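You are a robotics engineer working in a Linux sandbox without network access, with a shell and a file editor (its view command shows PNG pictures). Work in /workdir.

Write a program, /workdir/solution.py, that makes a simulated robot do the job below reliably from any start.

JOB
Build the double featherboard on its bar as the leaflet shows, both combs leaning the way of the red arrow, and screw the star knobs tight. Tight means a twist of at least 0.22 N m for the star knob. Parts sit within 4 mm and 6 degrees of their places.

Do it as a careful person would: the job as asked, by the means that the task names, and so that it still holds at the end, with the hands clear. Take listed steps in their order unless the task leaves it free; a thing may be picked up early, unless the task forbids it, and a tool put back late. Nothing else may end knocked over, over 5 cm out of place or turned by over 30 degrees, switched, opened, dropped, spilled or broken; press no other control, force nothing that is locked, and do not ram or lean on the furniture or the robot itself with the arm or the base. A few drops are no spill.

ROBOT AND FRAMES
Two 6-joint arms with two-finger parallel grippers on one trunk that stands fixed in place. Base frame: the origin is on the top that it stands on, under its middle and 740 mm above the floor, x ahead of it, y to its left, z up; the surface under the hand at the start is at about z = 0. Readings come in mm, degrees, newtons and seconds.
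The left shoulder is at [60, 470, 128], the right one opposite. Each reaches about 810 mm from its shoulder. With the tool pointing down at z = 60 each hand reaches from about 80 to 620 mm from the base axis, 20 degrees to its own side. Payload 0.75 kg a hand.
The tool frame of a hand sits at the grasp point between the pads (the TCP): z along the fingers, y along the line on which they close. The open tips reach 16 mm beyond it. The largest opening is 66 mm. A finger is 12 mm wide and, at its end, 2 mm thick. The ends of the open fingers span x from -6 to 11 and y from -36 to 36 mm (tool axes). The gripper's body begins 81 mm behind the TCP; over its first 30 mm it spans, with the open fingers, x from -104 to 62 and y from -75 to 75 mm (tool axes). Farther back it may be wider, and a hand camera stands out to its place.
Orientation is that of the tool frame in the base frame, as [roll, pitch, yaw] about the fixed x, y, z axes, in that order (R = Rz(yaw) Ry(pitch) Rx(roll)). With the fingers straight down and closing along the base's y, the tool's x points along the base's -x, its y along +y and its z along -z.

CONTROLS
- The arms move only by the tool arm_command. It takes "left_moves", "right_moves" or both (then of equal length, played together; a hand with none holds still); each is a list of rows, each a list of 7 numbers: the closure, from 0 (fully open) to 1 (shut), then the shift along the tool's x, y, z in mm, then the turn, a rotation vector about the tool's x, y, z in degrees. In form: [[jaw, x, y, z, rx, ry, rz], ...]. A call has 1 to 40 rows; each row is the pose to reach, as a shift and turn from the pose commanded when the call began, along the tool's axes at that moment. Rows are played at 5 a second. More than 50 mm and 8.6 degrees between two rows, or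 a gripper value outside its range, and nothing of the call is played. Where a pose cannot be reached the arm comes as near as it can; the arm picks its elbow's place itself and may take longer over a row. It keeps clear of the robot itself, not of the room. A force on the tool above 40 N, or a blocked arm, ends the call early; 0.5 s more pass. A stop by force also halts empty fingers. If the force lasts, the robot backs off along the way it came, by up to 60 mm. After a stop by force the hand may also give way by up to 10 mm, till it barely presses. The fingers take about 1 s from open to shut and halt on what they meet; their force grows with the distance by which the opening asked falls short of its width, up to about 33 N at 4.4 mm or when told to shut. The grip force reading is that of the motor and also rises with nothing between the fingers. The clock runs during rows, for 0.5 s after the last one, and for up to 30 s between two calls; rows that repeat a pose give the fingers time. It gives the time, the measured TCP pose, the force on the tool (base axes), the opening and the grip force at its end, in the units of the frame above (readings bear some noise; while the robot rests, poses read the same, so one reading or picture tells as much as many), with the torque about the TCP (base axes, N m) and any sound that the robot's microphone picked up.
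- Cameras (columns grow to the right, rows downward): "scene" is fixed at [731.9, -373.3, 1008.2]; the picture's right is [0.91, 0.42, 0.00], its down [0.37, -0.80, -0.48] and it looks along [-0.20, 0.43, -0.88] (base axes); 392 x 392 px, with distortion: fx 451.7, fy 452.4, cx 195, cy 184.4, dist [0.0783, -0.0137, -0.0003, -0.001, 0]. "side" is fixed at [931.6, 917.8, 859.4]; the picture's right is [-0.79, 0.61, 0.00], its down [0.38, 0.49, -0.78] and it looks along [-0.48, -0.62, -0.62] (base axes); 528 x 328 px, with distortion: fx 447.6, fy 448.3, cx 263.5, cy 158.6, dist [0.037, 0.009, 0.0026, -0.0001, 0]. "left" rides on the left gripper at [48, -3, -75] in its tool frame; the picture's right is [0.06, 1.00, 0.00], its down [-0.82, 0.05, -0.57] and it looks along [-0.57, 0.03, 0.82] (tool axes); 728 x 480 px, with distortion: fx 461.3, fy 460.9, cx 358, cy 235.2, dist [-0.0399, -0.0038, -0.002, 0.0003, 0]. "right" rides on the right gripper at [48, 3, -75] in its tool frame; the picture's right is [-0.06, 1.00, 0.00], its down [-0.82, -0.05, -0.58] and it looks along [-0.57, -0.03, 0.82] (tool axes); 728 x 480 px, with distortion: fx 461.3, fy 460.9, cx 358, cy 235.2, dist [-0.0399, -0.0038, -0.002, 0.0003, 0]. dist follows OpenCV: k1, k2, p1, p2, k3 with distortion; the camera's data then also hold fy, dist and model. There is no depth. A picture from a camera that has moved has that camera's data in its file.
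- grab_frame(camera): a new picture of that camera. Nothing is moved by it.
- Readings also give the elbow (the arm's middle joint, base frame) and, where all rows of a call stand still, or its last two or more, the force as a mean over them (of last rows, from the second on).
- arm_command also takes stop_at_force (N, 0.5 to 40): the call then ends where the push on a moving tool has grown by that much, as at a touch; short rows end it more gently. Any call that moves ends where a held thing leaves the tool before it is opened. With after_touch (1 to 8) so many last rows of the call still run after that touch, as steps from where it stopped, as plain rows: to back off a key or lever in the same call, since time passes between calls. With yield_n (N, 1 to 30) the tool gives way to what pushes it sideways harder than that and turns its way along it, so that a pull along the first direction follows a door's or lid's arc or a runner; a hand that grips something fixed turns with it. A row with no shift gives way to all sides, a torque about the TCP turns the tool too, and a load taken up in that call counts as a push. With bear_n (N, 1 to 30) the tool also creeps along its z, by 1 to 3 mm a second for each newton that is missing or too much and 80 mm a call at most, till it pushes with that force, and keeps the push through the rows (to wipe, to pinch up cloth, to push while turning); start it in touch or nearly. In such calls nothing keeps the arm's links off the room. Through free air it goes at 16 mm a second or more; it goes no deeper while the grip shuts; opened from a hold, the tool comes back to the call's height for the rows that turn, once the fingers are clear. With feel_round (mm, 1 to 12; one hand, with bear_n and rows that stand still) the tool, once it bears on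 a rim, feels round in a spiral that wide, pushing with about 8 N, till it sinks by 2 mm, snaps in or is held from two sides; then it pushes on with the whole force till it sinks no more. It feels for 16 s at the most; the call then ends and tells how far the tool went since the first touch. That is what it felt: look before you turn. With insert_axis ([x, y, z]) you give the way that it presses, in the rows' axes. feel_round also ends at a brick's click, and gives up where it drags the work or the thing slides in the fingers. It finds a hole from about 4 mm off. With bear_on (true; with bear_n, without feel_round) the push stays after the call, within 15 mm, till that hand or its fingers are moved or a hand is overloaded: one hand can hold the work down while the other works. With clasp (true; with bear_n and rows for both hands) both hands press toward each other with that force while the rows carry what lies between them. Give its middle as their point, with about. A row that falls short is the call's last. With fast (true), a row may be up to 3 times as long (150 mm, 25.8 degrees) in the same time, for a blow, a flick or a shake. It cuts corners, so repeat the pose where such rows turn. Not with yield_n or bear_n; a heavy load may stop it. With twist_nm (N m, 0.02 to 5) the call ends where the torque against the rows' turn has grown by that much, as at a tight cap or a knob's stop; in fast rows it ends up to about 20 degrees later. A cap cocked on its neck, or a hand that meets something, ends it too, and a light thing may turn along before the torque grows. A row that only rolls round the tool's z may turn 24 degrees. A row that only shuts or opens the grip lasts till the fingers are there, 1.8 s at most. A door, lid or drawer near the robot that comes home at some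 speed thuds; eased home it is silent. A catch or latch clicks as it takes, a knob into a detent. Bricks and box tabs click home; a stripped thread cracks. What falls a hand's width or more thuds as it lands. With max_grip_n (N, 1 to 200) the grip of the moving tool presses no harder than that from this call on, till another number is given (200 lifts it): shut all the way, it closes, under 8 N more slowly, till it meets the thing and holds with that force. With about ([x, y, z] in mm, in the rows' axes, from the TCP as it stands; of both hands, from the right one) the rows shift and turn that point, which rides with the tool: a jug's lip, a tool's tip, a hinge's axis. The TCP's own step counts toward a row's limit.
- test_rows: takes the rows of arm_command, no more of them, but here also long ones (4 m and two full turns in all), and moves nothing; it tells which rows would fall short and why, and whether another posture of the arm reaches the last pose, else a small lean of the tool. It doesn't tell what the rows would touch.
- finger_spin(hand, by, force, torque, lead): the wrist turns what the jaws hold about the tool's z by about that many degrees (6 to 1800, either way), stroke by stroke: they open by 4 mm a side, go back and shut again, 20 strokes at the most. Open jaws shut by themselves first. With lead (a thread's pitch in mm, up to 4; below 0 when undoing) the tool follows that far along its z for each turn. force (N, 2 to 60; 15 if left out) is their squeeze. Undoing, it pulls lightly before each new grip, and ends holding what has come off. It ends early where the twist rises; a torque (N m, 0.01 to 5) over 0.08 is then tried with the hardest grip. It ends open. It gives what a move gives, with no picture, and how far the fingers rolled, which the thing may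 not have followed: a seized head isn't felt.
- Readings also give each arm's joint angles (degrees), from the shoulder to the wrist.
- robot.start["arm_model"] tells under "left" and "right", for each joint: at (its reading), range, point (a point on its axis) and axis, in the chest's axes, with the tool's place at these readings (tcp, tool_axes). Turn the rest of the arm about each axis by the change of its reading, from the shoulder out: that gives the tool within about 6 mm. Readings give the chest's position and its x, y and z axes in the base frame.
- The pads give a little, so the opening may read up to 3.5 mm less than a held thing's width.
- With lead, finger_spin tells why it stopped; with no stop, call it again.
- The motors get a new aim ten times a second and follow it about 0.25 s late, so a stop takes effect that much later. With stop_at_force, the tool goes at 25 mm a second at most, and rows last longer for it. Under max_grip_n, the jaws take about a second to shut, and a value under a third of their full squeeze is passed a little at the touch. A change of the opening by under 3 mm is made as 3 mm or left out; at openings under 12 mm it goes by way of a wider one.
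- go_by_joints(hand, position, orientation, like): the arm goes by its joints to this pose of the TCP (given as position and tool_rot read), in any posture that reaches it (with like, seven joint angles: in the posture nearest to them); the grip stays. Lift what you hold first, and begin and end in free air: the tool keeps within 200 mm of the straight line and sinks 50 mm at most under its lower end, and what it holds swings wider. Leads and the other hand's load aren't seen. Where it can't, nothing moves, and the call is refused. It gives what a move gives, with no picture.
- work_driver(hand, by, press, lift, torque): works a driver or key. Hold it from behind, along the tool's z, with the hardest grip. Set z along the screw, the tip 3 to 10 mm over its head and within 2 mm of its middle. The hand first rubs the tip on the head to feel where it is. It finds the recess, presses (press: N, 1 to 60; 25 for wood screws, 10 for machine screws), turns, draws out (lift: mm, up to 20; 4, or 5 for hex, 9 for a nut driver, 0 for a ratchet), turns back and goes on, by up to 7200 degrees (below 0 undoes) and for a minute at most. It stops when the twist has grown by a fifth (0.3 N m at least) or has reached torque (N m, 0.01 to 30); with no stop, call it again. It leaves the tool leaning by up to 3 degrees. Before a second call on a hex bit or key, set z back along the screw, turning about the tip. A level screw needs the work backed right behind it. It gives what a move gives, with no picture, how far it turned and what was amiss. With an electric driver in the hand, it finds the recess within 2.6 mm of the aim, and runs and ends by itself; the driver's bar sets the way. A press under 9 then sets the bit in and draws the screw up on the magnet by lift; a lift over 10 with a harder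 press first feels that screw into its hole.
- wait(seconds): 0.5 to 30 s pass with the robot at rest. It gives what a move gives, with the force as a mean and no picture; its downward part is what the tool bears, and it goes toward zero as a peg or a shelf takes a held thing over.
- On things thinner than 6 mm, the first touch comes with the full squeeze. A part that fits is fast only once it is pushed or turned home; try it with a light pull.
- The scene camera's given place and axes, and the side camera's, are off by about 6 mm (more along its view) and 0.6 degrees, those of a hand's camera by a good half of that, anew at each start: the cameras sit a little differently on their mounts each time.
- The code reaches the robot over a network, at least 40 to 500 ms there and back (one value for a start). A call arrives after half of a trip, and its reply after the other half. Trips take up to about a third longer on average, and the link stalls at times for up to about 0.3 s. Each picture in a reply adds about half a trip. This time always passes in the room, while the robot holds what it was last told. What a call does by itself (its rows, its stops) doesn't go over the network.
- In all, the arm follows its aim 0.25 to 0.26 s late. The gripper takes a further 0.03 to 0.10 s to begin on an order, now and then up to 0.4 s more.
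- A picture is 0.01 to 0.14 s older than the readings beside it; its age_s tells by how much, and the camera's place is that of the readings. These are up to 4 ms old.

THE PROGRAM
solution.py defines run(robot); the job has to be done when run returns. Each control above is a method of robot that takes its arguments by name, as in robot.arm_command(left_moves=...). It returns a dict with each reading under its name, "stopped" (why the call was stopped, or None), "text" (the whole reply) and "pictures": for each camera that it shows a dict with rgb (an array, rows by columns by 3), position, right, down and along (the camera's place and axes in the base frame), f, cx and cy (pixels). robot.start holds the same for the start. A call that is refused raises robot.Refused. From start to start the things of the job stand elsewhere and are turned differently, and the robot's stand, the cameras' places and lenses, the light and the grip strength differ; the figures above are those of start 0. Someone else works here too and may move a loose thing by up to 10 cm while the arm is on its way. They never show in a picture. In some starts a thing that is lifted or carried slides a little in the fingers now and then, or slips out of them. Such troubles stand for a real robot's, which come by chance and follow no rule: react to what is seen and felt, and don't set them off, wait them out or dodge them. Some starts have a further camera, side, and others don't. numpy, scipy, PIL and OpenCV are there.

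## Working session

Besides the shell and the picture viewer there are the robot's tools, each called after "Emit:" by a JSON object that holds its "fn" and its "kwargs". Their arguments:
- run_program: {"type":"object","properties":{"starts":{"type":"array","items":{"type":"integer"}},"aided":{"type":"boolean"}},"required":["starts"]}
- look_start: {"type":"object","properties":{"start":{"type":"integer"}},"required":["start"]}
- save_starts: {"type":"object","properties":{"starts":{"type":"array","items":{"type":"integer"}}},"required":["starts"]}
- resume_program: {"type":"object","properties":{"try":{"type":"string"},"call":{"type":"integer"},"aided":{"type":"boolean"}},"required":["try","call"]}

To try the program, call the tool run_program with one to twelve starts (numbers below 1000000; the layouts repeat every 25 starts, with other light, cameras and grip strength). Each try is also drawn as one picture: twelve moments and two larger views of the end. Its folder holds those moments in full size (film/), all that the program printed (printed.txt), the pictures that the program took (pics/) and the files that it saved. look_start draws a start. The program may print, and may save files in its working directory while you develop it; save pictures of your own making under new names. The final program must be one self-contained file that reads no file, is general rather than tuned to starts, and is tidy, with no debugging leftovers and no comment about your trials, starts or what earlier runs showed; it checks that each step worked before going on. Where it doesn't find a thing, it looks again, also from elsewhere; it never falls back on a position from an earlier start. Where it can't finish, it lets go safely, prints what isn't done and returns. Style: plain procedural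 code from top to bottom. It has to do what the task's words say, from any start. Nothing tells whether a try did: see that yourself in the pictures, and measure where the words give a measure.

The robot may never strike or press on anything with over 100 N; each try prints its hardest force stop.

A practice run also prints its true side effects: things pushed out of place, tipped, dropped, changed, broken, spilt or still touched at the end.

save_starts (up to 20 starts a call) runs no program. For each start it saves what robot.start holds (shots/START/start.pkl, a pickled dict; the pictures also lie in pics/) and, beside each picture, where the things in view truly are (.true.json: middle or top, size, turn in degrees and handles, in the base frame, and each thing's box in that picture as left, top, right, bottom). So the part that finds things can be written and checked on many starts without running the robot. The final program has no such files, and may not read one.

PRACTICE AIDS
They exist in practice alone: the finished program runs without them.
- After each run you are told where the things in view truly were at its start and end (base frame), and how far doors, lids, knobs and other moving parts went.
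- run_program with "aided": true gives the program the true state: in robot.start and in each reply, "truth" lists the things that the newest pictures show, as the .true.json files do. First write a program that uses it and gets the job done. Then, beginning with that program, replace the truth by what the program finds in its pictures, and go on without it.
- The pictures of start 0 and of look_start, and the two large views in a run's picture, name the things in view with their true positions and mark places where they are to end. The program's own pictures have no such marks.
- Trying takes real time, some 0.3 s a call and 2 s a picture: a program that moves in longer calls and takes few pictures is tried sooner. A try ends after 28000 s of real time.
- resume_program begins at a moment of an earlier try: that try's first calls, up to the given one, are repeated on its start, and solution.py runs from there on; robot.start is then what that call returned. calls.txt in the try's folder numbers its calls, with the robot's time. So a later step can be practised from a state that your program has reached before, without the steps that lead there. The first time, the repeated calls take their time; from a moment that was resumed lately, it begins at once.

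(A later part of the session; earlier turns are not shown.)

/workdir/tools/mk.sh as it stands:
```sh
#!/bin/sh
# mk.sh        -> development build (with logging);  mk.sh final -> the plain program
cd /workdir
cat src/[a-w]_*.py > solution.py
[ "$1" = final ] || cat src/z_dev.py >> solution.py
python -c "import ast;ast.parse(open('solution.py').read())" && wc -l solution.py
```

```bash
cd /workdir && sh tools/mk.sh final && sed -n 1,520p solution.py
```

```text
1669 solution.py
"""Build the double featherboard on its bar and screw the star knobs tight.

The fixed cameras find the parts. Hand pictures of them then give a map of the table together with
the arms' own errors. Each part is picked up, measured in the fingers, slid over the studs and looked
at in its place; each knob is turned stroke by stroke until the torque shows it tight.

Lengths are in millimetres and angles in degrees; poses are 4 x 4 matrices in the base frame.
"""
from itertools import islice

import cv2
import numpy as np
from scipy.linalg import block_diag

HANDS = ("left", "right")
UP = np.array([0.0, 0.0, 1.0])
ARM = {}


# ---------------------------------------------------------------- poses

def rot(v):
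    """Rotation matrix of a rotation vector in degrees."""
    return cv2.Rodrigues(np.radians(np.asarray(v, float)))[0]


def rotvec(R):
    """Rotation vector, in degrees, of a rotation matrix."""
    w = np.array([R[2, 1] - R[1, 2], R[0, 2] - R[2, 0], R[1, 0] - R[0, 1]]) / 2
    sine, cosine = np.linalg.norm(w), (np.trace(R) - 1) / 2
    if cosine < -0.9:
        return np.degrees(cv2.Rodrigues(np.ascontiguousarray(R))[0].ravel())
    return np.degrees(w * (np.arctan2(sine, cosine) / sine if sine > 1e-12 else 1))


def frame(p=(0, 0, 0), turn=(0, 0, 0)):
    """4 x 4 pose from a place and a rotation vector."""
    T = np.eye(4)
    T[:3, :3], T[:3, 3] = rot(turn), p
    return T


def inverse(T):
    out = np.eye(4)
    out[:3, :3], out[:3, 3] = T[:3, :3].T, -T[:3, :3].T @ T[:3, 3]
    return out


def apply(T, points):
    return np.asarray(points, float) @ T[:3, :3].T + T[:3, 3]


def shifted(T, d):
    return frame(d) @ T


def raised(T, dz):
    return frame((0, 0, dz)) @ T


def between(A, B, t):
    """The pose a share t of the way from A to B."""
    T = A @ frame(turn=t * rotvec(A[:3, :3].T @ B[:3, :3]))
    T[:3, 3] = A[:3, 3] + t * (B[:3, 3] - A[:3, 3])
    return T


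def bearing(v):
    return np.degrees(np.arctan2(v[1], v[0]))


def wrap(angle, period=360):
    return (angle + period / 2) % period - period / 2


def leaning(p, heading, lean, roll=0):
    """Tool pose at p whose fingers point down, leaning forward along a heading."""
    return frame(p, (0, 0, heading)) @ frame(turn=(0, 180 - lean, 0)) @ frame(turn=(0, 0, roll))


# ---------------------------------------------------------------- kinematics

def set_up_arm(hand, start):
    model = start["arm_model"][hand]
    points = np.array(model["point"]) + start["chest position"]
    upper = points[3] - points[1]
    ARM[hand] = {
        "shoulder": points[1],
        "lengths": (np.linalg.norm(upper), np.linalg.norm(points[5] - points[3]),
                    np.linalg.norm(np.array(model["tcp"]) - model["point"][5])),
        "bend": np.degrees(np.arctan2(np.hypot(*upper[:2]), upper[2])) - model["at"][1],
        "error": np.zeros(18),
        "jaw": 0.0,
        "load": None,
        "engaged": False,
        "mount": inverse(read_pose(hand, start)) @ camera_pose(start["pictures"][hand]),
    }
    note(hand, start)


def links(hand, q):
    """Elbow, wrist and tool pose at joint angles q (signs as on the right arm)."""
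    arm = ARM[hand]
    upper, fore, tool = arm["lengths"]
    swing = rot((0, 0, q[0]))
    elbow = arm["shoulder"] + swing @ rot((0, q[1] + arm["bend"], 0))[:, 2] * upper
    R = swing @ rot((0, q[1] + q[2] - 90, 0))
    wrist = elbow + R[:, 0] * fore
    T = np.eye(4)
    T[:3, :3] = R @ rot((q[3], 0, 0)) @ rot((0, q[4] + 90, 0)) @ rot((0, 0, q[5]))
    T[:3, 3] = wrist + T[:3, 2] * tool
    return elbow, wrist, T


def joints_for(hand, T):
    """Joint angles, elbow up, for a tool pose; the arm stretches toward one out of reach."""
    arm = ARM[hand]
    upper, fore, tool = arm["lengths"]
    w = T[:3, 3] - T[:3, 2] * tool - arm["shoulder"]
    span = min(np.linalg.norm(w), upper + fore - 1e-6)
    rise = np.degrees(np.arctan2(w[2], np.hypot(w[0], w[1])))
    at_shoulder = np.degrees(np.arccos((upper ** 2 + span ** 2 - fore ** 2) / (2 * upper * span)))
    at_elbow = np.degrees(np.arccos((upper ** 2 + fore ** 2 - span ** 2) / (2 * upper * fore)))
    q = [bearing(w), 90 - rise - at_shoulder - arm["bend"], 180 - at_elbow + arm["bend"]]
    M = (rot((0, 0, q[0])) @ rot((0, q[1] + q[2] - 90, 0))).T @ T[:3, :3] @ rot((0, -90, 0))
    wrist = np.arctan2(M[1, 0], -M[2, 0]), np.arccos(np.clip(M[0, 0], -1, 1)), np.arctan2(M[0, 1], M[0, 2])
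    return np.r_[q, np.degrees(wrist)]


def read_pose(hand, reply):
    roll, pitch, yaw = reply[hand + "_tool_rot"]
    return (frame(reply[hand + "_position"], (0, 0, yaw)) @ frame(turn=(0, pitch, 0))
            @ frame(turn=(roll, 0, 0)))


def foot_shift(hand, error):
    """How the arm's foot is off, from the error vector: joint zeros, foot, camera mount."""
    shoulder = ARM[hand]["shoulder"]
    return frame(shoulder + error[6:9], error[9:12]) @ frame(-shoulder)


def true_pose(hand, q, error=None):
    error = ARM[hand]["error"] if error is None else error
    return foot_shift(hand, error) @ links(hand, q + error[:6])[2]


def joints_for_true(hand, T):
    error = ARM[hand]["error"]
    return joints_for(hand, inverse(foot_shift(hand, error)) @ T) - error[:6]


# ---------------------------------------------------------------- moving

# Degrees by which each joint's aim may change before friction lets the joint follow.
BAND = np.array([0.3, 0.72, 0.45, 0.15, 0.15, 0.32])


def sag(hand, q):
    """Degrees by which each joint's aim has to lead to bear the arm's weight."""
    elbow, _, T = links(hand, q)
    out = rot((0, 0, q[0]))[:, 0]
    reach, tilt = (elbow - ARM[hand]["shoulder"]) @ out / 300, T[:3, 2] @ out
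    return np.array([0, -0.55 - 0.87 * reach - 0.2 * tilt, -0.7 - 0.14 * tilt, 0, 0.05 - 0.3 * tilt, 0])


def note(hand, reply):
    ARM[hand].update(q=joints_for(hand, read_pose(hand, reply)), width=reply[hand + "_grip_width"], reply=reply)


def where(hand):
    return true_pose(hand, ARM[hand]["q"])


def goal(hand):
    return true_pose(hand, ARM[hand]["goal"])


def anchor(robot, hand, q):
    """Go to joint angles q in such a way that the commanded pose is known exactly."""
    arm, aim = ARM[hand], q + sag(hand, q)
    T = links(hand, aim)[2]
    arm.update(aim=arm["q"], goal=arm["q"], push=np.zeros(6))
    angles = np.degrees([np.arctan2(T[2, 1], T[2, 2]), -np.arcsin(T[2, 0]), np.arctan2(T[1, 0], T[0, 0])])
    note(hand, robot.go_by_joints(hand=hand, position=T[:3, 3].tolist(), orientation=angles.tolist(),
                                  like=list(arm["reply"][hand + "_joint angles"])))
    arm.update(aim=aim, goal=q)


def play(robot, hand, aims):
    """Play joint aims as rows of tool poses."""
    arm = ARM[hand]
    for first in range(0, len(aims), 40):
        back = inverse(links(hand, arm["aim"])[2])
        steps = [back @ links(hand, q)[2] for q in aims[first:first + 40]]
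        rows = [[arm["jaw"], *T[:3, 3].tolist(), *rotvec(T[:3, :3]).tolist()] for T in steps]
        reply = robot.arm_command(**{hand + "_moves": rows})
        note(hand, reply)
        arm["aim"] = aims[first + len(rows) - 1]
        if reply["stopped"]:
            anchor(robot, hand, arm["q"])
            raise RuntimeError(f"the {hand} arm was stopped: {reply['stopped']}")


def follow(robot, hand, qs):
    """Lead the joints along qs, against weight and friction."""
    arm, aims = ARM[hand], []
    for q in qs:
        arm["push"], arm["goal"] = np.clip(arm["push"] + (q - arm["goal"]) * 8, -0.8, 0.8), q
        aims.append(q + sag(hand, q) + arm["push"] * BAND)
    play(robot, hand, aims)


def joint_line(a, b):
    n = int(np.ceil(max(np.abs(b - a)[:3].sum() / 2.4, np.abs(b - a).sum() / 6)))
    return [a + (b - a) * k / n for k in range(1, n + 1)]


def glide(robot, hand, T, step=12):
    """Go straight to a tool pose, in rows of so many millimetres."""
    A = goal(hand)
    gap = gap_between(A, T)
    n = int(np.ceil(max(np.linalg.norm(gap[:3]) / step, np.linalg.norm(gap[3:]) / 5, 1)))
    follow(robot, hand, [joints_for_true(hand, between(A, T, k / n)) for k in range(1, n + 1)])


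def creep(robot, hand, poses, offset, point=(0, 0, 0)):
    """Go through close-set poses; gives the offset in the aim that keeps a point of the tool on course."""
    for T in poses:
        glide(robot, hand, shifted(T, offset), 4)
        offset = offset + 0.5 * np.clip(apply(T, point) - apply(where(hand), point), -4, 4)
    return offset


def stay(robot, hand, rows=2):
    play(robot, hand, [ARM[hand]["aim"]] * rows)


def set_jaw(robot, hand, opening, rows=3):
    ARM[hand]["jaw"] = float(1 - opening / 66)
    stay(robot, hand, rows)


# ---------------------------------------------------------------- shapes
# A thing's frame lies in the middle of its foot, z up. The bar's x follows the red arrow,
# a comb's teeth stand on its +y side and lean along +x, and a knob has a lobe along +y.

def circle(r, z, at=(0, 0), n=24):
    a = (np.arange(n) + 0.5) * 2 * np.pi / n
    return np.c_[at[0] + r * np.cos(a), at[1] + r * np.sin(a), np.full(n, z)]


def star_radius(points):
    return 17.2 + 2.8 * np.cos(5 * np.arctan2(points[..., 0], points[..., 1]))


def star(z):
    unit = circle(1, 0, n=60)
    return unit * star_radius(unit)[:, None] + [0, 0, z]


def box(x0, x1, y0, y1, z):
    return np.array([[x0, y0, z], [x1, y0, z], [x1, y1, z], [x0, y1, z]], float)


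def prism(top, foot):
    return np.vstack([top, top * [1, 1, 0] + [0, 0, foot]])


STUD, STUD_TOP, SLOT_Y = 45, 80, -6.8
ARROW = np.array([[75.3, -2.5, 9.6], [87.3, -2.5, 9.6], [87.3, -6.9, 9.6], [96.8, 0, 9.6],
                  [87.3, 6.9, 9.6], [87.3, 2.5, 9.6], [75.3, 2.5, 9.6]])
TEETH = np.array([[-70, 7.3, 18], [58, 7.3, 18], [70, 29, 18], [-58, 29, 18]])
SHEET = np.array([[-210.0, -95, 0], [210, -95, 0], [210, 57, 265], [-210, 57, 265]])
LOBES = [prism(np.roll(star(22), -9 - 12 * k, 0)[:12], 10) for k in range(5)]

# Convex pieces of each kind with their colours; the first one gives the main colour.
SOLIDS = {
    "mat": [("mat", prism(box(-430, 430, -170, 170, 0), -1))],
    "leaflet": [(None, SHEET), (None, box(-210, 210, -96, 96, 1))],
    "bar": [("wood", prism(box(-110.4, 110.4, -24, 24, 8.1), 0)), (None, prism(box(-100, 100, -9.5, 9.5, 9), 8)),
            ("red", prism(ARROW[[0, 2, 3, 4, 6]] * [1, 0.7, 1], 8))]
    + [(None, prism(circle(4, STUD_TOP, (x, 0), 8), 9)) for x in (-STUD, STUD)],
    "comb": [("red", prism(TEETH, 0)), ("ash", prism(box(-70.2, 70.2, -29, 7.3, 18), 0))],
    "spacer": [("walnut", prism(circle(14, 18), 0))],
    "washer": [("brass", prism(circle(12, 3), 0))],
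    "peg": [("wood", prism(circle(8, 15), 0))],
    "blot": [(None, prism(circle(12, 2), 0))],
    "knob": [("black", prism(circle(14, 22), 10)), ("black", prism(circle(9, 10), 0))]
    + [("black", lobe) for lobe in LOBES] + [("warm", prism(circle(5.5, 22.3), 21))],
}
# The tilts at which the parts that can fall over come to rest.
TILTS = {"knob": (0, -41, 50, -90, 90, 180), "spacer": (0, 90)}


def resting(kind, T):
    """The pose of a part that is turned as at T and lies on the origin."""
    points = apply(T, np.vstack([solid for _, solid in SOLIDS[kind]]))
    return shifted(T, -np.r_[points[:, :2].mean(0), points[:, 2].min()])


def upright(T):
    return T[2, 2] > 0.95


def along(corners, step, closed=True):
    """Points along a polygon, each with its direction."""
    out = []
    for a, b in zip(corners, np.roll(corners, -1, 0) if closed else corners[1:]):
        length = np.linalg.norm(b - a)
        n = max(1, int(length / step))
        out.append(np.c_[a + np.outer((np.arange(n) + 0.5) / n, b - a), np.tile((b - a) / length, (n, 1))])
    return np.vstack(out)


def rim(loop):
    """The points of a smooth loop, each with its direction."""
    d = np.roll(loop, -1, 0) - np.roll(loop, 1, 0)
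    return np.c_[loop, d / np.linalg.norm(d, axis=1)[:, None]]


def facing(edge, eye, side):
    """That part of an edge whose wall faces the eye (side 1) or turns away from it (side -1)."""
    d = eye[:2] - edge[:, :2]
    return edge[side * (edge[:, 4] * d[:, 0] - edge[:, 3] * d[:, 1]) > 0.15 * np.linalg.norm(d, axis=1)]


def flanks(r, z0, z1, eye, at=(0, 0), step=3):
    """The two outlines of an upright cylinder."""
    d = eye[:2] - at
    spread = np.degrees(np.arccos(min(1, r / np.linalg.norm(d))))
    feet = [rot((0, 0, bearing(d) + s * spread))[:, 0] * r + [*at, 0] for s in (-1, 1)]
    return np.vstack([along(np.array([p + z0 * UP, p + z1 * UP]), step, False) for p in feet])


def star_outline(eye, rounding=2.4):
    """Where the rounded edges of a knob's star turn away from the eye."""
    edge = np.vstack([facing(rim(star(16.05)), eye, side) for side in (-1, 1)])
    out, ray = np.cross(edge[:, 3:], UP), eye - edge[:, :3]
    normal = (ray[:, 2:] * out - np.sum(ray * out, 1)[:, None] * UP) * np.sign(eye[2] - 16.05)
    normal /= np.linalg.norm(normal, axis=1)[:, None]
    edge[:, :3] += rounding * (normal - out) + (5.95 - rounding) * np.sign(normal[:, 2:]) * UP
    return edge


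def contour(kind, eye):
    """The sharp edges that a thing shows to an eye, both in the thing's frame."""
    if kind == "spacer":
        end = 1 if eye[2] > 9 else -1
        return np.vstack([rim(circle(4.2, 9 + 9 * end, n=16)), facing(rim(circle(13.75, 17.75, n=36)), eye, -end),
                          facing(rim(circle(13.75, 0.25, n=36)), eye, end), flanks(14, 2, 16, eye)])
    if kind == "washer":
        close = [rim(circle(12.1, 3, n=36)), facing(rim(circle(12.1, 0, n=36)), eye, 1), rim(circle(4.3, 3, n=16))]
        return np.vstack(close) if np.linalg.norm(eye) < 130 else rim(circle(12, 3, n=36))
    if kind == "knob":
        walls = np.vstack([star_outline(eye), facing(rim(circle(8.95, 0)), eye, np.sign(eye[2])),
                           flanks(9, 1, 9, eye, step=0.8)])
        rays = (eye - walls[:, :3]) / (eye[2] - walls[:, 2:3])
        cuts = np.stack([walls[:, :3] + rays * (z - walls[:, 2:3]) for z in (11, 13, 16, 19, 21)])
        buried = (np.linalg.norm(cuts[..., :2], axis=2) < star_radius(cuts) - 0.7).any(0)
        steep = 0.2 * np.linalg.norm(eye)
        return np.vstack([walls[~buried]] + [rim(circle(5.5, 22.4))] * int(eye[2] - 22 > steep)
                         + [rim(circle(4, 0, n=16))] * int(-eye[2] > steep))
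    if kind == "tip":
        return np.vstack([rim(circle(3, 0, n=20)), facing(rim(circle(3.95, -1.6, n=16)), eye, 1),
                          flanks(3.95, -11, -1.6, eye)])
    if kind == "comb":
        slots = [circle(4.2, 18, (x, SLOT_Y)) for x in (-STUD, STUD)]
        return np.vstack([along(box(-70.2, 70.2, -29, 7.3, 18), 5)]
                         + [rim(s) + np.outer(np.sign(s[:, 1] - SLOT_Y), [0, 1.45, 0, 0, 0, 0]) for s in slots])
    return np.vstack([facing(along(box(-110.4, 110.4, -24, 24, 8.1), 5), eye, -1), along(ARROW, 3)]
                     + [flanks(r, z0, z1, eye, (x, 0)) for x in (-STUD, STUD)
                        for r, z0, z1 in ((3.8, 14, 48), (4, 52, 76))])


def finger(side, width, margin):
    """Hull of a finger in the tool frame."""
    rings = [(16 + margin, 6, 4), (-45, 27, 32), (-58, 22, 60)]
    return np.vstack([box(-x - margin, x + margin, width / 2 - margin, width / 2 + y + margin, z)
                      for z, x, y in rings]) * [1, side, 1]


# ---------------------------------------------------------------- pictures

def camera_pose(shot):
    T = frame(shot["position"])
    u, _, v = np.linalg.svd(np.array([shot["right"], shot["down"], shot["along"]]).T)
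    T[:3, :3] = u @ v
    return T


def project(pic, points):
    """Pixels of points given in the camera's frame."""
    x, y = np.moveaxis(points[..., :2] / np.maximum(points[..., 2:], 5), -1, 0)
    k1, k2, p1, p2, k3 = pic["dist"]
    r2 = np.minimum(x * x + y * y, 1.5)
    gain = 1 + r2 * (k1 + r2 * (k2 + r2 * k3))
    a, b = np.clip(x, -1, 1), np.clip(y, -1, 1)
    return np.stack([pic["cx"] + pic["f"] * (x * gain + 2 * p1 * a * b + p2 * (r2 + 2 * a * a)),
                     pic["cy"] + pic["fy"] * (y * gain + 2 * p2 * a * b + p1 * (r2 + 2 * b * b))], -1)


def pixels(pic, points):
    return project(pic, apply(inverse(pic["eye"]), points))


def sample(image, at, outside=0):
    at = np.asarray(at, np.float32).reshape(len(at), -1, 2)
    return cv2.remap(image, at, None, cv2.INTER_LINEAR, borderValue=(outside,) * 4)


def in_front(points, near=25):
    """The corners of that part of a convex piece that lies in front of a camera."""
    ahead, behind = points[points[:, 2] >= near, None], points[None, points[:, 2] < near]
    cuts = ahead + (behind - ahead) * (ahead[..., 2:] - near) / (ahead[..., 2:] - behind[..., 2:])
    return np.vstack([ahead[:, 0], cuts.reshape(-1, 3)])


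def cover(pic, things):
    """For each pixel the height of the highest of these things, or of the hand, that lies over it."""
    heights, back = np.full(pic["rgb"].shape[:2], -99, np.float32), inverse(pic["eye"])
    pieces = [apply(thing["pose"], solid) for thing in things for _, solid in SOLIDS[thing["kind"]]]
    pieces = sorted([(p[:, 2].max(), p) for p in pieces], key=lambda piece: piece[0])
    for top, piece in pieces + [(999, p) for p in pic["fingers"]]:
        corners = in_front(apply(back, piece), 5 if top == 999 else 25)
        if len(corners):
            hull = cv2.convexHull(np.clip(project(pic, corners), -20000, 20000).round().astype(np.int32))
            cv2.fillConvexPoly(heights, hull, float(top))
            cv2.polylines(heights, [hull], True, float(top), 7 if pic["fingers"] else 2)
    return heights


def ramp(value, low, high):
    return np.clip((value - low) / (high - low), 0, 1)


def tell_colours(pic, ground, things):
    """How much each pixel looks like each material, judged against the mat's colour at these points."""
    logs = np.log(cv2.GaussianBlur(pic["rgb"].astype(np.float32), (0, 0), 0.6) + 10)
    at = pixels(pic, ground)
    seen = sample(logs, at)[sample(cover(pic, things), at, 999) < 0]
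    grey = np.median(seen, 0) if len(seen) > 20 else np.full(3, np.log(180), np.float32)
    r, g, b = np.moveaxis(logs - grey, -1, 0)
    light, redder, warmer = (r + g + b) / 3, r - g, g - b
    glare = float(np.log(265) - grey.mean())
    white = ramp(light, min(0.5 * glare, 0.15), min(0.85 * glare, 0.3))
    tint = np.abs(redder) + np.abs(warmer)
    pic["colours"] = {
        "mat": ramp(tint, 0.25, 0.12) * ramp(light, 0.25, 0.15) * ramp(light, -0.7, -0.4),
        "wood": np.maximum(white, ramp(tint, 0.1, 0.2) * ramp(light, -0.2, -0.05) * ramp(redder, 0.4, 0.3)),
        "ash": ramp(light, min(0.3 * glare, 0.05), min(0.6 * glare, 0.2)) * ramp(redder, 0.19, 0.13),
        "red": np.maximum(ramp(redder, 0.25, 0.45), ramp(redder - warmer, 0.1, 0.3)),
        "walnut": ramp(redder, 0.08, 0.16) * ramp(redder, 0.55, 0.4) * ramp(light, 0, -0.12)
        * ramp(warmer - redder, 0.18, 0.05),
        "brass": np.maximum(white, ramp(warmer - redder, 0.08, 0.22)),
        "black": ramp(light, -0.1, -0.55) * ramp(tint, 0.4, 0.24),
        "warm": np.maximum(white, ramp(warmer, 0.08, 0.22)),
    }


# ---------------------------------------------------------------- finding things by colour

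def stencil(kind, T, eye, pixel):
    """Which colour a thing at T shows where, as cast from the eye onto the level of its foot."""
    pieces = sorted([(colour, apply(T, solid)) for colour, solid in SOLIDS[kind]], key=lambda p: p[1][:, 2].max())
    cast = [((eye + (p - eye) * ((eye[2] - T[2, 3]) / np.maximum(eye[2] - p[:, 2:], 5)))[:, :2] - T[:2, 3]) / pixel
            for _, p in pieces]
    corner = np.floor(np.vstack(cast).min(0)) - 6
    labels = np.zeros((np.vstack(cast).max(0) - corner + 7).astype(int)[::-1], np.uint8)
    colours = list(dict.fromkeys(colour for colour, _ in SOLIDS[kind]))
    for lids in (False, True):
        for (colour, p), spots in zip(pieces, cast):
            spots = spots[p[:, 2] > p[:, 2].mean()] if lids else spots
            shaded = colour in ("wood", "ash") and not lids
            hull = cv2.convexHull(((spots - corner) * 16).round().astype(np.int32))
            cv2.fillConvexPoly(labels, hull, 99 if shaded else colours.index(colour) + 1, shift=4)
    gap = cv2.distanceTransform((labels != 1).astype(np.uint8), cv2.DIST_L2, 3)
    around = (labels == 0) & (gap < 5)
    masks = [(colours[0], around)] + [(colour, labels == k + 1) for k, colour in enumerate(colours) if colour]
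    masks += [("mat", around)] * {"knob": 1, "spacer": 1, "washer": 2}.get(kind, 0)
    return corner, [(colour, np.float32(mask / mask.sum())) for colour, mask in masks if mask.any()]


def seek(pic, kind, poses, reach, pixel, heights, least=0.5):
    """Best match of a kind, shifted by up to reach from one of the poses: its score and its pose."""
    origin, n = poses[0][:3, 3], np.ceil(np.ones(2) * reach / pixel).astype(int)
    stencils = [stencil(kind, T, pic["eye"][:3, 3], pixel) for T in poses]
    low = np.min([corner for corner, _ in stencils], 0) - n
    high = np.max([corner + masks[0][1].shape[::-1] for corner, masks in stencils], 0) + n
    x, y = np.meshgrid(np.arange(low[0], high[0]), np.arange(low[1], high[1]))
    at = pixels(pic, origin + np.stack([x, y, 0 * x], -1) * pixel)
    free = np.float32(sample(heights, at, 999) < origin[2] + 1)
    wanted = {colour for _, masks in stencils for colour, _ in masks}
    maps = {colour: sample(pic["colours"][colour], at) * free for colour in wanted}
    best = 0, poses[0]
    for T, (corner, masks) in zip(poses, stencils):
        (x0, y0), (rows, columns) = (corner - n - low).astype(int), masks[0][1].shape + 2 * n[::-1]
        window = np.s_[y0:y0 + rows, x0:x0 + columns]
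        shown = [cv2.matchTemplate(free[window], weights, cv2.TM_CCORR) for _, weights in masks]
        shares = [cv2.matchTemplate(maps[colour][window], weights, cv2.TM_CCORR) / np.maximum(part, least)
                  for (colour, weights), part in zip(masks, shown)]
        score = (shares[1] - shares[0]) * np.minimum(shown[0] / least, 1)
        for share, part in zip(shares[2:], shown[2:]):
            score *= 0.4 + 0.6 * np.minimum(1.3 * share + 0.7 * ramp(part, least, 0), 1)
        _, top, _, spot = cv2.minMaxLoc(cv2.GaussianBlur(score, (0, 0), 0.7))
        if top > best[0]:
            best = top, shifted(T, [*(spot - n) * pixel, 0])
    return best


def turned(T, angles):
    return [frame(T[:3, 3], (0, 0, a)) @ frame(-T[:3, 3]) @ T for a in angles]


def seek_leaflet(pic, mat):
    """Best match of the leaflet, standing behind the mat, by the bright rim of its sheet: its score and its pose."""
    blue = np.float32(cv2.morphologyEx(pic["rgb"][..., 2], cv2.MORPH_CLOSE, np.ones((5, 5))))
    edge, T = along(SHEET, 25), frame(mat[:3, 3] * [1, 1, 0] - [300, 0, 0], (0, 0, 90))
    normal = np.cross(SHEET[1] - SHEET[0], SHEET[3] - SHEET[0])
    inward = np.cross(normal / np.linalg.norm(normal), edge[:, 3:])
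    for xs, ys, step, angles in ((120, 250, 10, range(-24, 25, 3)), (20, 20, 2.5, range(-4, 5))):
```

```bash
cd /workdir && sed -n 520,1050p solution.py
```

```text
    for xs, ys, step, angles in ((120, 250, 10, range(-24, 25, 3)), (20, 20, 2.5, range(-4, 5))):
        shifts = np.array([(x, y, 0) for x in np.arange(-xs, xs + 1, step) for y in np.arange(-ys, ys + 1, step)])
        matches = []
        for A in turned(T, angles):
            inner, outer = [sample(blue, pixels(pic, apply(A, edge[:, :3] + by * inward) + shifts[:, None]), np.nan)
                            for by in (step + 2, -step - 2)]
            scores = np.nan_to_num(np.clip((inner - outer) / 25, -1, 1)).mean(1)
            matches.append((scores.max(), shifted(A, shifts[scores.argmax()])))
        score, T = max(matches, key=lambda match: match[0])
    return score, T


# ---------------------------------------------------------------- measuring things by their edges

def gap_between(A, B):
    """Shift and turn from pose A to pose B, along the axes of A."""
    D = inverse(A) @ B
    return np.r_[D[:3, 3], rotvec(D[:3, :3])]


def moved_by(T, step):
    return T @ frame(step[:3], step[3:])


def clear_edges(pic, kind, T, heights):
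    """The contour points that nothing hides, their pixels and normals, and their share of all."""
    edge = contour(kind, apply(inverse(T), pic["eye"][:3, 3]))
    points = apply(T, edge[:, :3])
    at = pixels(pic, points)
    ahead = pixels(pic, apply(T, edge[:, :3] + 0.1 * edge[:, 3:])) - at
    normals = ahead[:, ::-1] * [-1, 1] / (np.linalg.norm(ahead, axis=1)[:, None] + 1e-9)
    clear = sample(heights, at, 999)[:, 0] < points[:, 2] + 1
    clear &= apply(inverse(pic["eye"]), points)[:, 2] > 20
    return edge[clear, :3], at[clear], normals[clear], clear.mean()


def nearest_edges(pic, at, normals, reach):
    """How far along each normal the likeliest edge lies, and whether there is one."""
    steps = np.arange(-reach - 1, reach + 1.1, 0.5)
    lines = at[:, None] + steps[:, None] * normals[:, None]
    profile = sum(sample(pic["smooth"], lines + k * (normals[:, None, ::-1] * [1, -1])) for k in (-1, 0, 1)) / 3
    slope, steps = np.linalg.norm(profile[:, 2:] - profile[:, :-2], axis=2), steps[2:-2]
    peaks = (slope[:, 1:-1] >= slope[:, 2:]) & (slope[:, 1:-1] > slope[:, :-2]) & (slope[:, 1:-1] > 4)
    best = np.argmax(peaks * np.minimum(slope[:, 1:-1], 30) * np.exp(-(steps / reach) ** 2), 1)
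    rows = np.arange(len(at))
    a, b, c = slope[rows, best], slope[rows, best + 1], slope[rows, best + 2]
    return steps[best] + 0.25 * (a - c) / np.minimum(a - 2 * b + c, -1e-6), peaks[rows, best]


def fit_edges(pic, kind, T, sigma, heights, reaches=(8, 5, 3, 2)):
    """Fit a thing's contour to the picture, from a pose T that is known to within sigma.

    Gives the pose, the picture's own evidence about it (a quadratic cost), and how many
    of the contour's clear points found their edge.
    """
    start, back, prior = T, inverse(pic["eye"]), np.diag(1 / np.square(sigma))
    for reach in reaches:
        points, at, normals, _ = clear_edges(pic, kind, T, heights)
        if len(points) < 12:
            return None
        offsets, found = nearest_edges(pic, at, normals, reach)
        base = project(pic, apply(back @ T, points))
        J = np.stack([np.sum((project(pic, apply(back @ moved_by(T, d), points)) - base) * normals, 1)
                      for d in np.eye(6) * 0.01], 1) / 0.01
        step = np.zeros(6)
        for scale in reach * np.array([2, 0.7, 0.3, 0.25]):
            weights = found / (1 + ((offsets - J @ step) / scale) ** 2) / 0.5 ** 2
            A = J.T @ (J * weights[:, None])
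            step = np.linalg.solve(A + prior, J.T @ (weights * offsets) - prior @ gap_between(start, T))
        T, left = moved_by(T, step), offsets - J @ step
    hits = np.sum(found * np.exp(-(left / 1.2) ** 2))
    return {"pose": T, "A": A, "b": J.T @ (weights * left), "hits": hits, "share": hits / len(points)}


def best_fit(pic, kind, starts, sigma, heights, reaches=(8, 5, 3, 2)):
    """The first good fit from these starting poses, or else the best one."""
    best = {"hits": 0, "share": 0}
    for T in starts:
        fit = fit_edges(pic, kind, T, sigma, heights, reaches)
        if fit and fit["hits"] > 1.1 * best["hits"]:
            best = fit
        if best["share"] > 0.8:
            break
    return best


def grid(firsts, seconds):
    """All pairs of these numbers, the smallest first."""
    return sorted([(a, b) for a in firsts for b in seconds], key=np.linalg.norm)


# ---------------------------------------------------------------- the map
# The things' places and the arms' errors are estimated together from all sightings.

THINGS = []     # what is on the table now
MARKS = []      # each place at which a thing has rested
VIEWS = []      # each hand picture's joint angles and sightings
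DOUBT = {}      # covariance of the two arms' errors and of the marks
ERROR_SIGMA = np.array([1, 0.5, 0.5, 2.5, 2, 2.5, 4, 4, 4, 0.3, 0.3, 0.3, 2.5, 2, 3, 0.25, 0.25, 0.25])
MAT_TOP, PEG_TOP = 9, 19
PIXEL = {"mat": 5, "bar": 2, "comb": 2, "knob": 1.5, "spacer": 1.25, "washer": 1.25}
YAWS = {"mat": (180, 6), "bar": (360, 4), "comb": (360, 6), "knob": (72, 12), "spacer": (1, 1), "washer": (1, 1)}
STOCK = {"mat": 1, "leaflet": 1, "bar": 1, "comb": 2, "spacer": 2, "washer": 2, "knob": 2}
LIKELY = 0.2


def put(thing, T, sigma, shared=0):
    """Note that a thing now rests at T, to within sigma and a shift shared with other such notes."""
    thing["pose"], thing["mark"] = T, len(MARKS)
    MARKS.append({"pose": T, "prior": T, "sigma": np.array(sigma, float),
                  "shared": np.r_[T[:2, :3].T * shared, np.zeros((3, 2))]})
    DOUBT["all"] = block_diag(DOUBT["all"], np.diag(np.square(sigma)))


def add(kind, T, sigma, shared=0):
    THINGS.append({"kind": kind})
    put(THINGS[-1], T, sigma, shared)
    return THINGS[-1]


def leeway_of(thing):
    """How far a part that has moved may be off level: a comb may have come to lie on something."""
    return [8, 8, 8] if thing["kind"] == "comb" and "place" not in thing else [0.3, 0.1, 0.1]


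def put_on_mat(thing, T, doubt):
    """Note that a part lies on the mat at about T, upright or fallen over."""
    if upright(T):
        put(thing, frame((*T[:2, 3], MAT_TOP), (0, 0, bearing(T[:3, 0]))), [doubt, doubt, 0.3, 0.1, 0.1, 2 * doubt])
    else:
        put(thing, T, np.repeat([doubt, 2 * doubt], 3))


def forget(thing):
    THINGS[:] = [other for other in THINGS if other is not thing]


def of_kind(kind):
    return [thing for thing in THINGS if thing["kind"] == kind]


def loose(kind):
    return [thing for thing in of_kind(kind) if "place" not in thing]


def has_fallen(thing):
    return thing["kind"] in TILTS and not upright(thing["pose"])


def others(thing):
    return [other for other in THINGS if other is not thing and other["kind"] != "mat"]


def mat_points(step=20):
    x, y = np.meshgrid(np.arange(-420, 421, step), np.arange(-160, 161, step))
    return apply(of_kind("mat")[0]["pose"], np.c_[x.ravel(), y.ravel(), np.zeros(x.size)])


def eye_pose(hand, q, error):
    return true_pose(hand, q, error) @ frame(error[12:15]) @ ARM[hand]["mount"] @ frame(turn=error[15:])


def carried_over(T):
    """Matrix that takes a small shift and turn into the axes of the frame T."""
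    R, (x, y, z) = T[:3, :3].T, np.radians(T[:3, 3])
    return np.block([[R, R @ [[0, z, -y], [-z, 0, x], [y, -x, 0]]], [0 * R, R]])


def sighting_slopes(view, mark):
    """Which unknowns a sighting depends on, and how."""
    T = inverse(view["eye"]) @ MARKS[mark]["pose"]
    columns = np.r_[18 * HANDS.index(view["hand"]) + np.arange(18), 36 + 6 * mark + np.arange(6)]
    return T, columns, np.c_[-carried_over(T) @ view["slopes"], np.eye(6)]


def solve(rounds=2):
    for _ in range(rounds):
        sigma = np.concatenate([ERROR_SIGMA] * 2 + [mark["sigma"] for mark in MARKS])
        off = np.concatenate([ARM[hand]["error"] for hand in HANDS]
                             + [gap_between(mark["prior"], mark["pose"]) for mark in MARKS])
        shared = np.vstack([np.zeros((36, 2))] + [mark["shared"] for mark in MARKS])
        H = np.linalg.inv(np.diag(sigma ** 2) + shared @ shared.T)
        pull = -H @ off
        for view in VIEWS:
            view["eye"] = eye_pose(view["hand"], view["q"], ARM[view["hand"]]["error"])
            for seen in view["seen"]:
                T, columns, J = sighting_slopes(view, seen["mark"])
                miss = seen["root"] @ gap_between(seen["pose"], T) - seen["aim"]
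                weight = 1 / (1 + miss @ miss / 20) if seen["settled"] else 1
                J, seen["settled"] = seen["root"] @ J, True
                H[np.ix_(columns, columns)] += weight * J.T @ J
                pull[columns] -= weight * J.T @ miss
        DOUBT["all"] = np.linalg.inv(H)
        step = DOUBT["all"] @ pull
        for k, hand in enumerate(HANDS):
            ARM[hand]["error"] = ARM[hand]["error"] + step[18 * k:18 * k + 18]
        for mark, change in zip(MARKS, step[36:].reshape(-1, 6)):
            mark["pose"] = moved_by(mark["pose"], change)
    for thing in THINGS:
        thing["pose"] = MARKS[thing["mark"]]["pose"]


def expected_doubt(pic, thing):
    """Covariance of a thing's pose as this picture should show it."""
    _, columns, J = sighting_slopes(pic["view"], thing["mark"])
    return J @ DOUBT["all"][np.ix_(columns, columns)] @ J.T


def as_sighting(pic, fit):
    """A fit as a weighted measurement, with the errors that all its edge points share."""
    far = np.linalg.norm(fit["pose"][:3, 3] - pic["eye"][:3, 3])
    ray = apply(inverse(fit["pose"]), pic["eye"][:3, 3])
    shared = block_diag(np.eye(3) * (0.15 + far / 2000) ** 2 + np.outer(ray, ray) * 0.004 ** 2, np.eye(3) * 0.25 ** 2)
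    A = fit["A"] + np.eye(6) * 1e-4
    root = np.linalg.cholesky(np.linalg.inv(np.linalg.inv(A) + shared)).T
    return {"pose": inverse(pic["eye"]) @ fit["pose"], "root": root, "aim": root @ np.linalg.solve(A, fit["b"]),
            "settled": False}


def surprise(pic, thing, seen):
    """Squared Mahalanobis distance of a sighting from what the map expects."""
    miss = seen["root"] @ gap_between(seen["pose"], inverse(pic["eye"]) @ thing["pose"]) - seen["aim"]
    return miss @ np.linalg.solve(np.eye(6) + seen["root"] @ expected_doubt(pic, thing) @ seen["root"].T, miss)


def by_colour(pic, thing, sigma, heights, wide):
    """Where a thing's colours show, near its place on the map or within a wider reach; None if nowhere."""
    kind, (period, step) = thing["kind"], YAWS[thing["kind"]]
    count = (period / 2 if wide or kind == "knob" else min(period / 2, 3 * sigma[5])) // (step / 2)
    angles, reach = np.arange(-count, count + 1) * step / 2, wide or 5 + 3 * sigma[:2].max()
    score, T = seek(pic, kind, turned(thing["pose"], angles if period > 1 else [0]), reach, PIXEL[kind], heights, 0.35)
    if kind == "bar" and seek(pic, kind, turned(T, [180]), 4, PIXEL[kind], heights, 0.35)[0] > 1.3 * score:
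        T = turned(T, [180])[0]
    if reach > 25:
        score, T = seek(pic, kind, turned(T, np.arange(-3, 4) * step / 3), 15, PIXEL[kind], heights, 0.35)
    return T if score > LIKELY else None


def sight(pic, thing, wide=0):
    """Measure a thing in a hand picture and enter it in the map; tells whether it was seen."""
    kind, heights = thing["kind"], cover(pic, others(thing))
    sigma = np.sqrt(np.diag(expected_doubt(pic, thing)))
    known = not wide and sigma[:2].max() < 2 and (sigma[5] < 5 or YAWS[kind][0] == 1)
    needed = (0.35 if kind in ("bar", "comb") else 0.7) * (0.6 if known else 1)
    if not wide and clear_edges(pic, kind, thing["pose"], heights)[3] < needed:
        return False
    leeway = np.r_[3, 3, np.hypot(sigma[2:5], 0.5), 4]
    fit = fit_edges(pic, kind, thing["pose"], leeway, heights) if known else None
    if not fit or fit["share"] < 0.7:
        T = by_colour(pic, thing, sigma, heights, wide)
        fits = [fit, None if T is None else fit_edges(pic, kind, T, leeway, heights)]
        fit = max(fits, key=lambda f: f["hits"] if f else 0)
    if not fit or fit["share"] < (0.55 if "view" in thing else 0.7):
        return False
    seen = as_sighting(pic, fit)
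    if surprise(pic, thing, seen) > 30:
        if fit["share"] < 0.7:
            return False
        shift = fit["pose"][:3, 3] - thing["pose"][:3, 3]
        turn = bearing(fit["pose"][:3, 0]) - bearing(thing["pose"][:3, 0])
        T = shifted(turned(thing["pose"], [turn])[0], shift * [1, 1, 0])
        put(thing, T, [20, 20, *leeway_of(thing), 20] if upright(T) else np.full(6, 10))
    pic["view"]["seen"].append(dict(seen, mark=thing["mark"]))
    thing["view"] = pic["view"]
    if sigma[:2].max() > 2 or wide:
        solve()
        place_eye(pic)
    return True


def likely_lies(pic, thing, heights):
    """For each way in which a part can lie, the two poses that fit a picture best."""
    kind = thing["kind"]
    spot = seek(pic, kind, [frame((*thing["pose"][:2, 3], MAT_TOP))], 35, PIXEL[kind], heights, 0.35)[1][:3, 3]
    for tilt in TILTS[kind]:
        fits = []
        for yaw in range(0, 360, 15) if tilt % 180 else range(0, *YAWS[kind]):
            T = frame(spot, (0, 0, yaw)) @ resting(kind, frame(turn=(tilt, 0, 0)))
            score, T = seek(pic, kind, [T], 12, PIXEL[kind], heights, 0.35)
            fit = score > LIKELY and fit_edges(pic, kind, T, [2, 2, 2, 4, 4, 4], heights, (14, 8, 5, 3, 2))
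            fits += [fit] if fit and fit["hits"] > 30 else []
        yield from (fit["pose"] for fit in sorted(fits, key=lambda fit: -fit["share"])[:2])


def sight_lie(pics, thing):
    """Measure anew a part that may have fallen over; tells whether one pose fits all these pictures."""
    views = [(pic, cover(pic, others(thing))) for pic in pics]
    poses = [T for pic, heights in views for T in likely_lies(pic, thing, heights)]
    shares = [np.median([best_fit(pic, thing["kind"], [T], [2, 2, 2, 3, 3, 3], heights)["share"]
                         for pic, heights in views]) for T in poses]
    if max(shares, default=0) < 0.7:
        return False
    put_on_mat(thing, poses[np.argmax(shares)], 1.5)
    return sum(sight(pic, thing) for pic in pics) > 0


def shows(pic, thing):
    return thing.get("view") is pic["view"]


def place_eye(pic):
    view, arm = pic["view"], ARM[pic["view"]["hand"]]
    tool, load = true_pose(view["hand"], view["q"]), arm["load"]
    pic["eye"] = view["eye"] = eye_pose(view["hand"], view["q"], arm["error"])
    pic["fingers"] = [apply(tool, finger(side, pic["width"], pic["margin"])) for side in (-1, 1)]
    pic["fingers"] += [apply(tool @ load["pose"], solid) for _, solid in SOLIDS[load["kind"]]] if load else []


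def hand_picture(hand, shot):
    arm = ARM[hand]
    q = joints_for(hand, camera_pose(shot) @ inverse(arm["mount"]))
    eye = eye_pose(hand, q, arm["error"])
    slopes = np.stack([gap_between(eye, eye_pose(hand, q, arm["error"] + d)) for d in np.eye(18) * 0.01], 1) / 0.01
    first = 18 * HANDS.index(hand) + 12
    pic = dict(shot, view={"hand": hand, "q": q, "slopes": slopes, "seen": []}, width=arm["width"],
               margin=0.7 + 1.5 * np.sqrt(np.diag(DOUBT["all"])[first:first + 3].max()),
               smooth=cv2.GaussianBlur(shot["rgb"].astype(np.float32), (0, 0), 0.7))
    VIEWS.append(pic["view"])
    place_eye(pic)
    tell_colours(pic, mat_points(), others(None))
    return pic


def bar_pose():
    """The bar's frame: that of its holder, and the play between the two."""
    bar = of_kind("bar")[0]
    return bar["pose"] @ frame(bar.get("play", (0, 0, 0)))


def sight_tip(pic):
    """Measure the bar's play from the tip of the stud that is next to the fingers."""
    bar = of_kind("bar")[0]
    fingers = (inverse(bar["pose"]) @ where(pic["view"]["hand"]))[:3, 3]
    tip, steps = frame((np.copysign(STUD, fingers[0]), 0, STUD_TOP)), np.arange(-4.5, 5, 1.5)
    if np.linalg.norm(tip[:3, 3] - fingers) < 70:
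        starts = [bar_pose() @ tip @ frame((x, y, 0)) for x, y in grid(steps, steps)]
        fit = best_fit(pic, "tip", starts, [2, 2, 0.5, 0.01, 0.01, 0.01], cover(pic, others(bar)), (4, 3, 2))
        if fit["share"] > 0.7 and fit["hits"] > 22:
            bar["play"] = gap_between(bar["pose"] @ tip, fit["pose"])[:3] * [1, 1, 0]


def sight_all(pic):
    """Sight whatever the picture shows well enough, the large things first."""
    for kind in ("comb", "bar", "knob", "spacer", "washer"):
        for thing in sorted(of_kind(kind), key=lambda t: np.linalg.norm(t["pose"][:3, 3] - pic["eye"][:3, 3])):
            near = np.linalg.norm(thing["pose"][:3, 3] - pic["eye"][:3, 3]) < 450
            if near and (kind in ("comb", "bar") or expected_doubt(pic, thing)[:2, :2].trace() < 20 ** 2):
                sight(pic, thing)
    solve()
    place_eye(pic)


def search(pic, kind, centre, reach):
    """The best match of a kind near a place, among what the known things leave free."""
    (period, step), heights = YAWS[kind], cover(pic, others(None))
    score, T = seek(pic, kind, turned(frame(centre), np.arange(0, period, step)), reach, PIXEL[kind] * 1.6, heights)
    for fine in (0.5, 0.2):
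        poses = turned(T, np.arange(-2, 3) * step * fine if period > 1 else [0])
        score, T = seek(pic, kind, poses, PIXEL[kind] * 10, PIXEL[kind], heights)
    return score, T


def add_from(pic, kind, height):
    """Add to the map the best match of a kind, if there is a likely one."""
    if kind == "mat":
        score, T = search(pic, kind, (500, 0, height), 200)
    elif kind == "leaflet":
        score, T = seek_leaflet(pic, of_kind("mat")[0]["pose"])
    else:
        area = mat_points()[:, :2]
        score, T = search(pic, kind, (*area.mean(0), height), np.ptp(area, axis=0) / 2 + 15)
    if score < 0.75 * LIKELY:
        return None
    spin = 20 if kind == "knob" else 3
    if VIEWS:
        return add(kind, T, [10, 10, *leeway_of({"kind": kind}), spin])
    return add(kind, T, [5, 5, 0.3, 0.1, 0.1, spin], 15)


def take_stock(shot):
    """Add to the map what is missing there and shows in a picture of a fixed camera."""
    pic = dict(shot, eye=camera_pose(shot), fingers=[])
    x, y = np.meshgrid(np.arange(300, 700, 20), np.arange(-400, 401, 20))
    tell_colours(pic, mat_points() if THINGS else np.c_[x.ravel(), y.ravel(), np.full(x.size, MAT_TOP)], [])
    for mat in of_kind("mat"):
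        seen = seek(pic, "mat", [mat["pose"]], 60, PIXEL["mat"], cover(pic, []))[1]
        pic["eye"] = shifted(pic["eye"], (mat["pose"] - seen)[:3, 3])
    for kind, count in STOCK.items():
        for _ in range(count - len(of_kind(kind)) if kind == "mat" or THINGS else 0):
            on_peg = kind == "washer" and len(of_kind("peg") + loose("washer")) < 2
            add_from(pic, kind, PEG_TOP if on_peg else MAT_TOP)
    solve()


# ---------------------------------------------------------------- planning

# Height of the grip over a part's foot, its depth in the fingers, the opening, and the width read when held.
GRIP = {"comb": (12, 9, 66, 57.0), "spacer": (12, 9, 42, 26.8), "washer": (1.5, 9, 38, 22.6), "knob": (16, 5, 52, 35.5)}
ANY_SPIN = range(0, 360, 15)
SPINS = {"comb": [0], "spacer": ANY_SPIN, "washer": ANY_SPIN, "knob": range(0, 360, 72)}
BACK_OFF, HOVER, PINCH = 52, 30, 3
HOPELESS = 1000


def wire(*boxes, step=14):
    return np.vstack([along(b, step)[:, :3] for b in boxes] + list(boxes))


HAND_BODY = wire(box(-19, 19, -75, 75, -75), box(-19, 19, -75, 75, -100), box(40, 62, -14, 14, -73),
                 box(40, 62, -14, 14, -93), box(-105, -62, -23, 23, -95), box(-122, -80, -23, 23, -140))
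FINGER = wire(*[box(-x, x, 0, y, z) for z, x, y in ((16, 5.5, 2), (8, 8, 5), (-2, 12, 10), (-14, 16, 15),
                                                    (-29, 21, 21), (-45, 27, 30), (-60, 19, 45))], step=9)
FACETS = np.vstack([circle(np.cos(a), np.sin(a), n=12) @ rot((0, 0, 15)) for a in np.radians([0, 30, 60])] + [UP])


def obstacles(things):
    """Planes that enclose each of these things; the bar's pieces count singly."""
    walls = []
    for thing in things:
        pieces, normals = [solid for _, solid in SOLIDS[thing["kind"]]], FACETS @ thing["pose"][:3, :3].T
        for piece in pieces if thing["kind"] == "bar" else [np.vstack(pieces)]:
            walls.append(np.c_[normals, -(apply(thing["pose"], piece) @ normals.T).max(0)])
    return np.float32(walls).transpose(1, 0, 2).reshape(-1, 4)


def distances(points, walls):
    over = walls[:, :3] @ np.float32(points).T + walls[:, 3:]
    return over.reshape(len(FACETS), -1, len(points)).max(0).min(0)


def outline(kind):
    """Points all over a part's outside."""
    if kind == "comb":
        return wire(box(-70, 70, -29, 29, 0), box(-70, 70, -10, 10, 0), box(-70, 70, -29, 29, 18), step=10)
    radius, height = {"spacer": (14, 18), "washer": (12, 3), "knob": (20, 22)}[kind]
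    return np.vstack([circle(radius, 0, n=12), circle(radius, height, n=12), [[0, 0, 0]]])


def room(hand, q, opening, walls, load=None):
    """How much room is left round the fingers and their load, and round the rest of the arm."""
    arm = ARM[hand]
    q = q + arm["error"][:6]
    elbow, wrist, T = links(hand, q)
    upper = rot((0, 0, q[0])) @ rot((0, q[1], 0))[:, 2] * arm["lengths"][0]
    share, tips = np.linspace(0, 1, 17)[:, None], FINGER + [0, opening / 2, 0]
    tips = [tips, tips * [1, -1, 1]] + ([apply(load["pose"], outline(load["kind"]))] if load else [])
    pieces = [(apply(T, np.vstack(tips)), 0), (apply(T, HAND_BODY), 3), (arm["shoulder"] + upper * share, 28),
              (elbow + (wrist - elbow) * share, 48), (apply(T, np.outer([-170, -145, -120], UP)), 42)]
    points = apply(foot_shift(hand, arm["error"]), np.vstack([p for p, _ in pieces]))
    gaps = np.minimum(distances(points, walls), points[:, 2] - MAT_TOP)
    gaps = [part.min() - r for part, (_, r) in zip(np.split(gaps, np.cumsum([len(p) for p, _ in pieces])), pieces)]
    return gaps[0], min(gaps[1:])


def posture_cost(hand, q):
    span = np.linalg.norm(links(hand, q)[1] - ARM[hand]["shoulder"])
    if not (250 < span < 602 and abs(q[0]) < 100 and q[1] < 69.6
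            and abs(q[3]) < 80 and 8 < q[4] < 120 and abs(q[5]) < 165):
        return np.inf
    return (2 * ramp(span, 560, 594) + 4 * ramp(span, 594, 602) + abs(q[3]) / 60 + abs(q[5]) / 120
            + ramp(q[4], 25, 8) + ramp(q[4], 95, 120))


def cost_of(hand, poses, opening, walls, gap=2):
    """How awkward these tool poses are; infinite if one is out of reach or too near something."""
    qs = [joints_for_true(hand, T) for T in poses]
    cost, tight = max(posture_cost(hand, q) for q in qs), 0
    for q in qs if cost < np.inf else []:
        at_tips, spare = room(hand, q, opening, walls)
        if at_tips < gap or spare < 0:
            return np.inf
        tight = max(tight, ramp(at_tips, gap + 8, gap) + 4 * ramp(spare, 30, 0) ** 2)
    return cost + tight


def lies_flat(kind, P):
    """Whether this is a washer with no peg under it, which only the very tips of the fingers can pinch."""
    return kind == "washer" and abs(P[2, 3] - PEG_TOP) > 2.5


def grip_pose(kind, lean, side=1, flat=False):
    """The tool's pose in a part's frame; side -1 comes from the opposite direction."""
    if flat:
        return leaning((np.interp(lean, (0, 20, 55), (-5.5, -1.5, 1)), 0, PINCH), 0, lean) @ frame((-5.5, 0, -16))
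    stretch = ramp(lean, 45, 56) * (kind == "knob")
    height, depth = GRIP[kind][0] + 1.5 * stretch, GRIP[kind][1] + 6 * stretch
    point = {"comb": (-15 * side, 0, height), "knob": (0, 1.4, height)}.get(kind, (0, 0, height))
    return leaning(point, 90 - 90 * side, lean) @ frame((0, 0, -depth))


def grips(kind):
    """Every (hand, lean, side) that could hold a part, with its cost."""
    return {(hand, lean, side): abs(lean - 25) / 15 + 2 * ramp(lean, 35, 50) * (kind == "washer")
            for hand in HANDS for lean in (*range(0, 51, 5), 53, 56, 58, 60)
            for side in ((1, -1) if kind in ("comb", "knob") else (1,))}


def backed(T, by=BACK_OFF):
    return T @ frame((0, 0, -by))


def on_mat(T):
    return [T, backed(T, 25), backed(T), raised(T, 25)]


def on_studs(seat):
    lift = of_kind("bar")[0]["pose"][2, 3] + STUD_TOP + HOVER - seat[2, 3]
    return lambda T: [T, backed(T, 25), backed(T), raised(T, lift)]


def options_at(kind, P, spins, walls, way, keys):
    """For those of the grips that work on a part at P: the cost, and the part's pose after the best spin."""
    found = {}
    for hand, lean, side in keys:
        G, out = grip_pose(kind, lean, side, way is on_mat and lies_flat(kind, P)), P[:3, 3] - ARM[hand]["shoulder"]
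        poses = [A for A in turned(P, spins) if side * A[:3, 0] @ out > -0.3 * np.linalg.norm(out) or lean < 20]
        ranked = sorted([(posture_cost(hand, joints_for_true(hand, A @ G)), k) for k, A in enumerate(poses)])
        best = np.inf, P
        for lowest, k in ranked:
            if lowest + 1 < best[0]:
                cost = cost_of(hand, way(poses[k] @ G), GRIP[kind][2], walls)
                if cost < best[0] and cost_of(hand, [poses[k] @ G], GRIP[kind][3], walls, 0) < np.inf:
                    best = cost, poses[k]
        if best[0] < np.inf:
            found[hand, lean, side] = best
    return found


def free_spots(kind, near, walls):
    """Poses on the mat at which a part would lie well clear of the rest, the nearest first."""
    mat, points = of_kind("mat")[0]["pose"], outline(kind)
```

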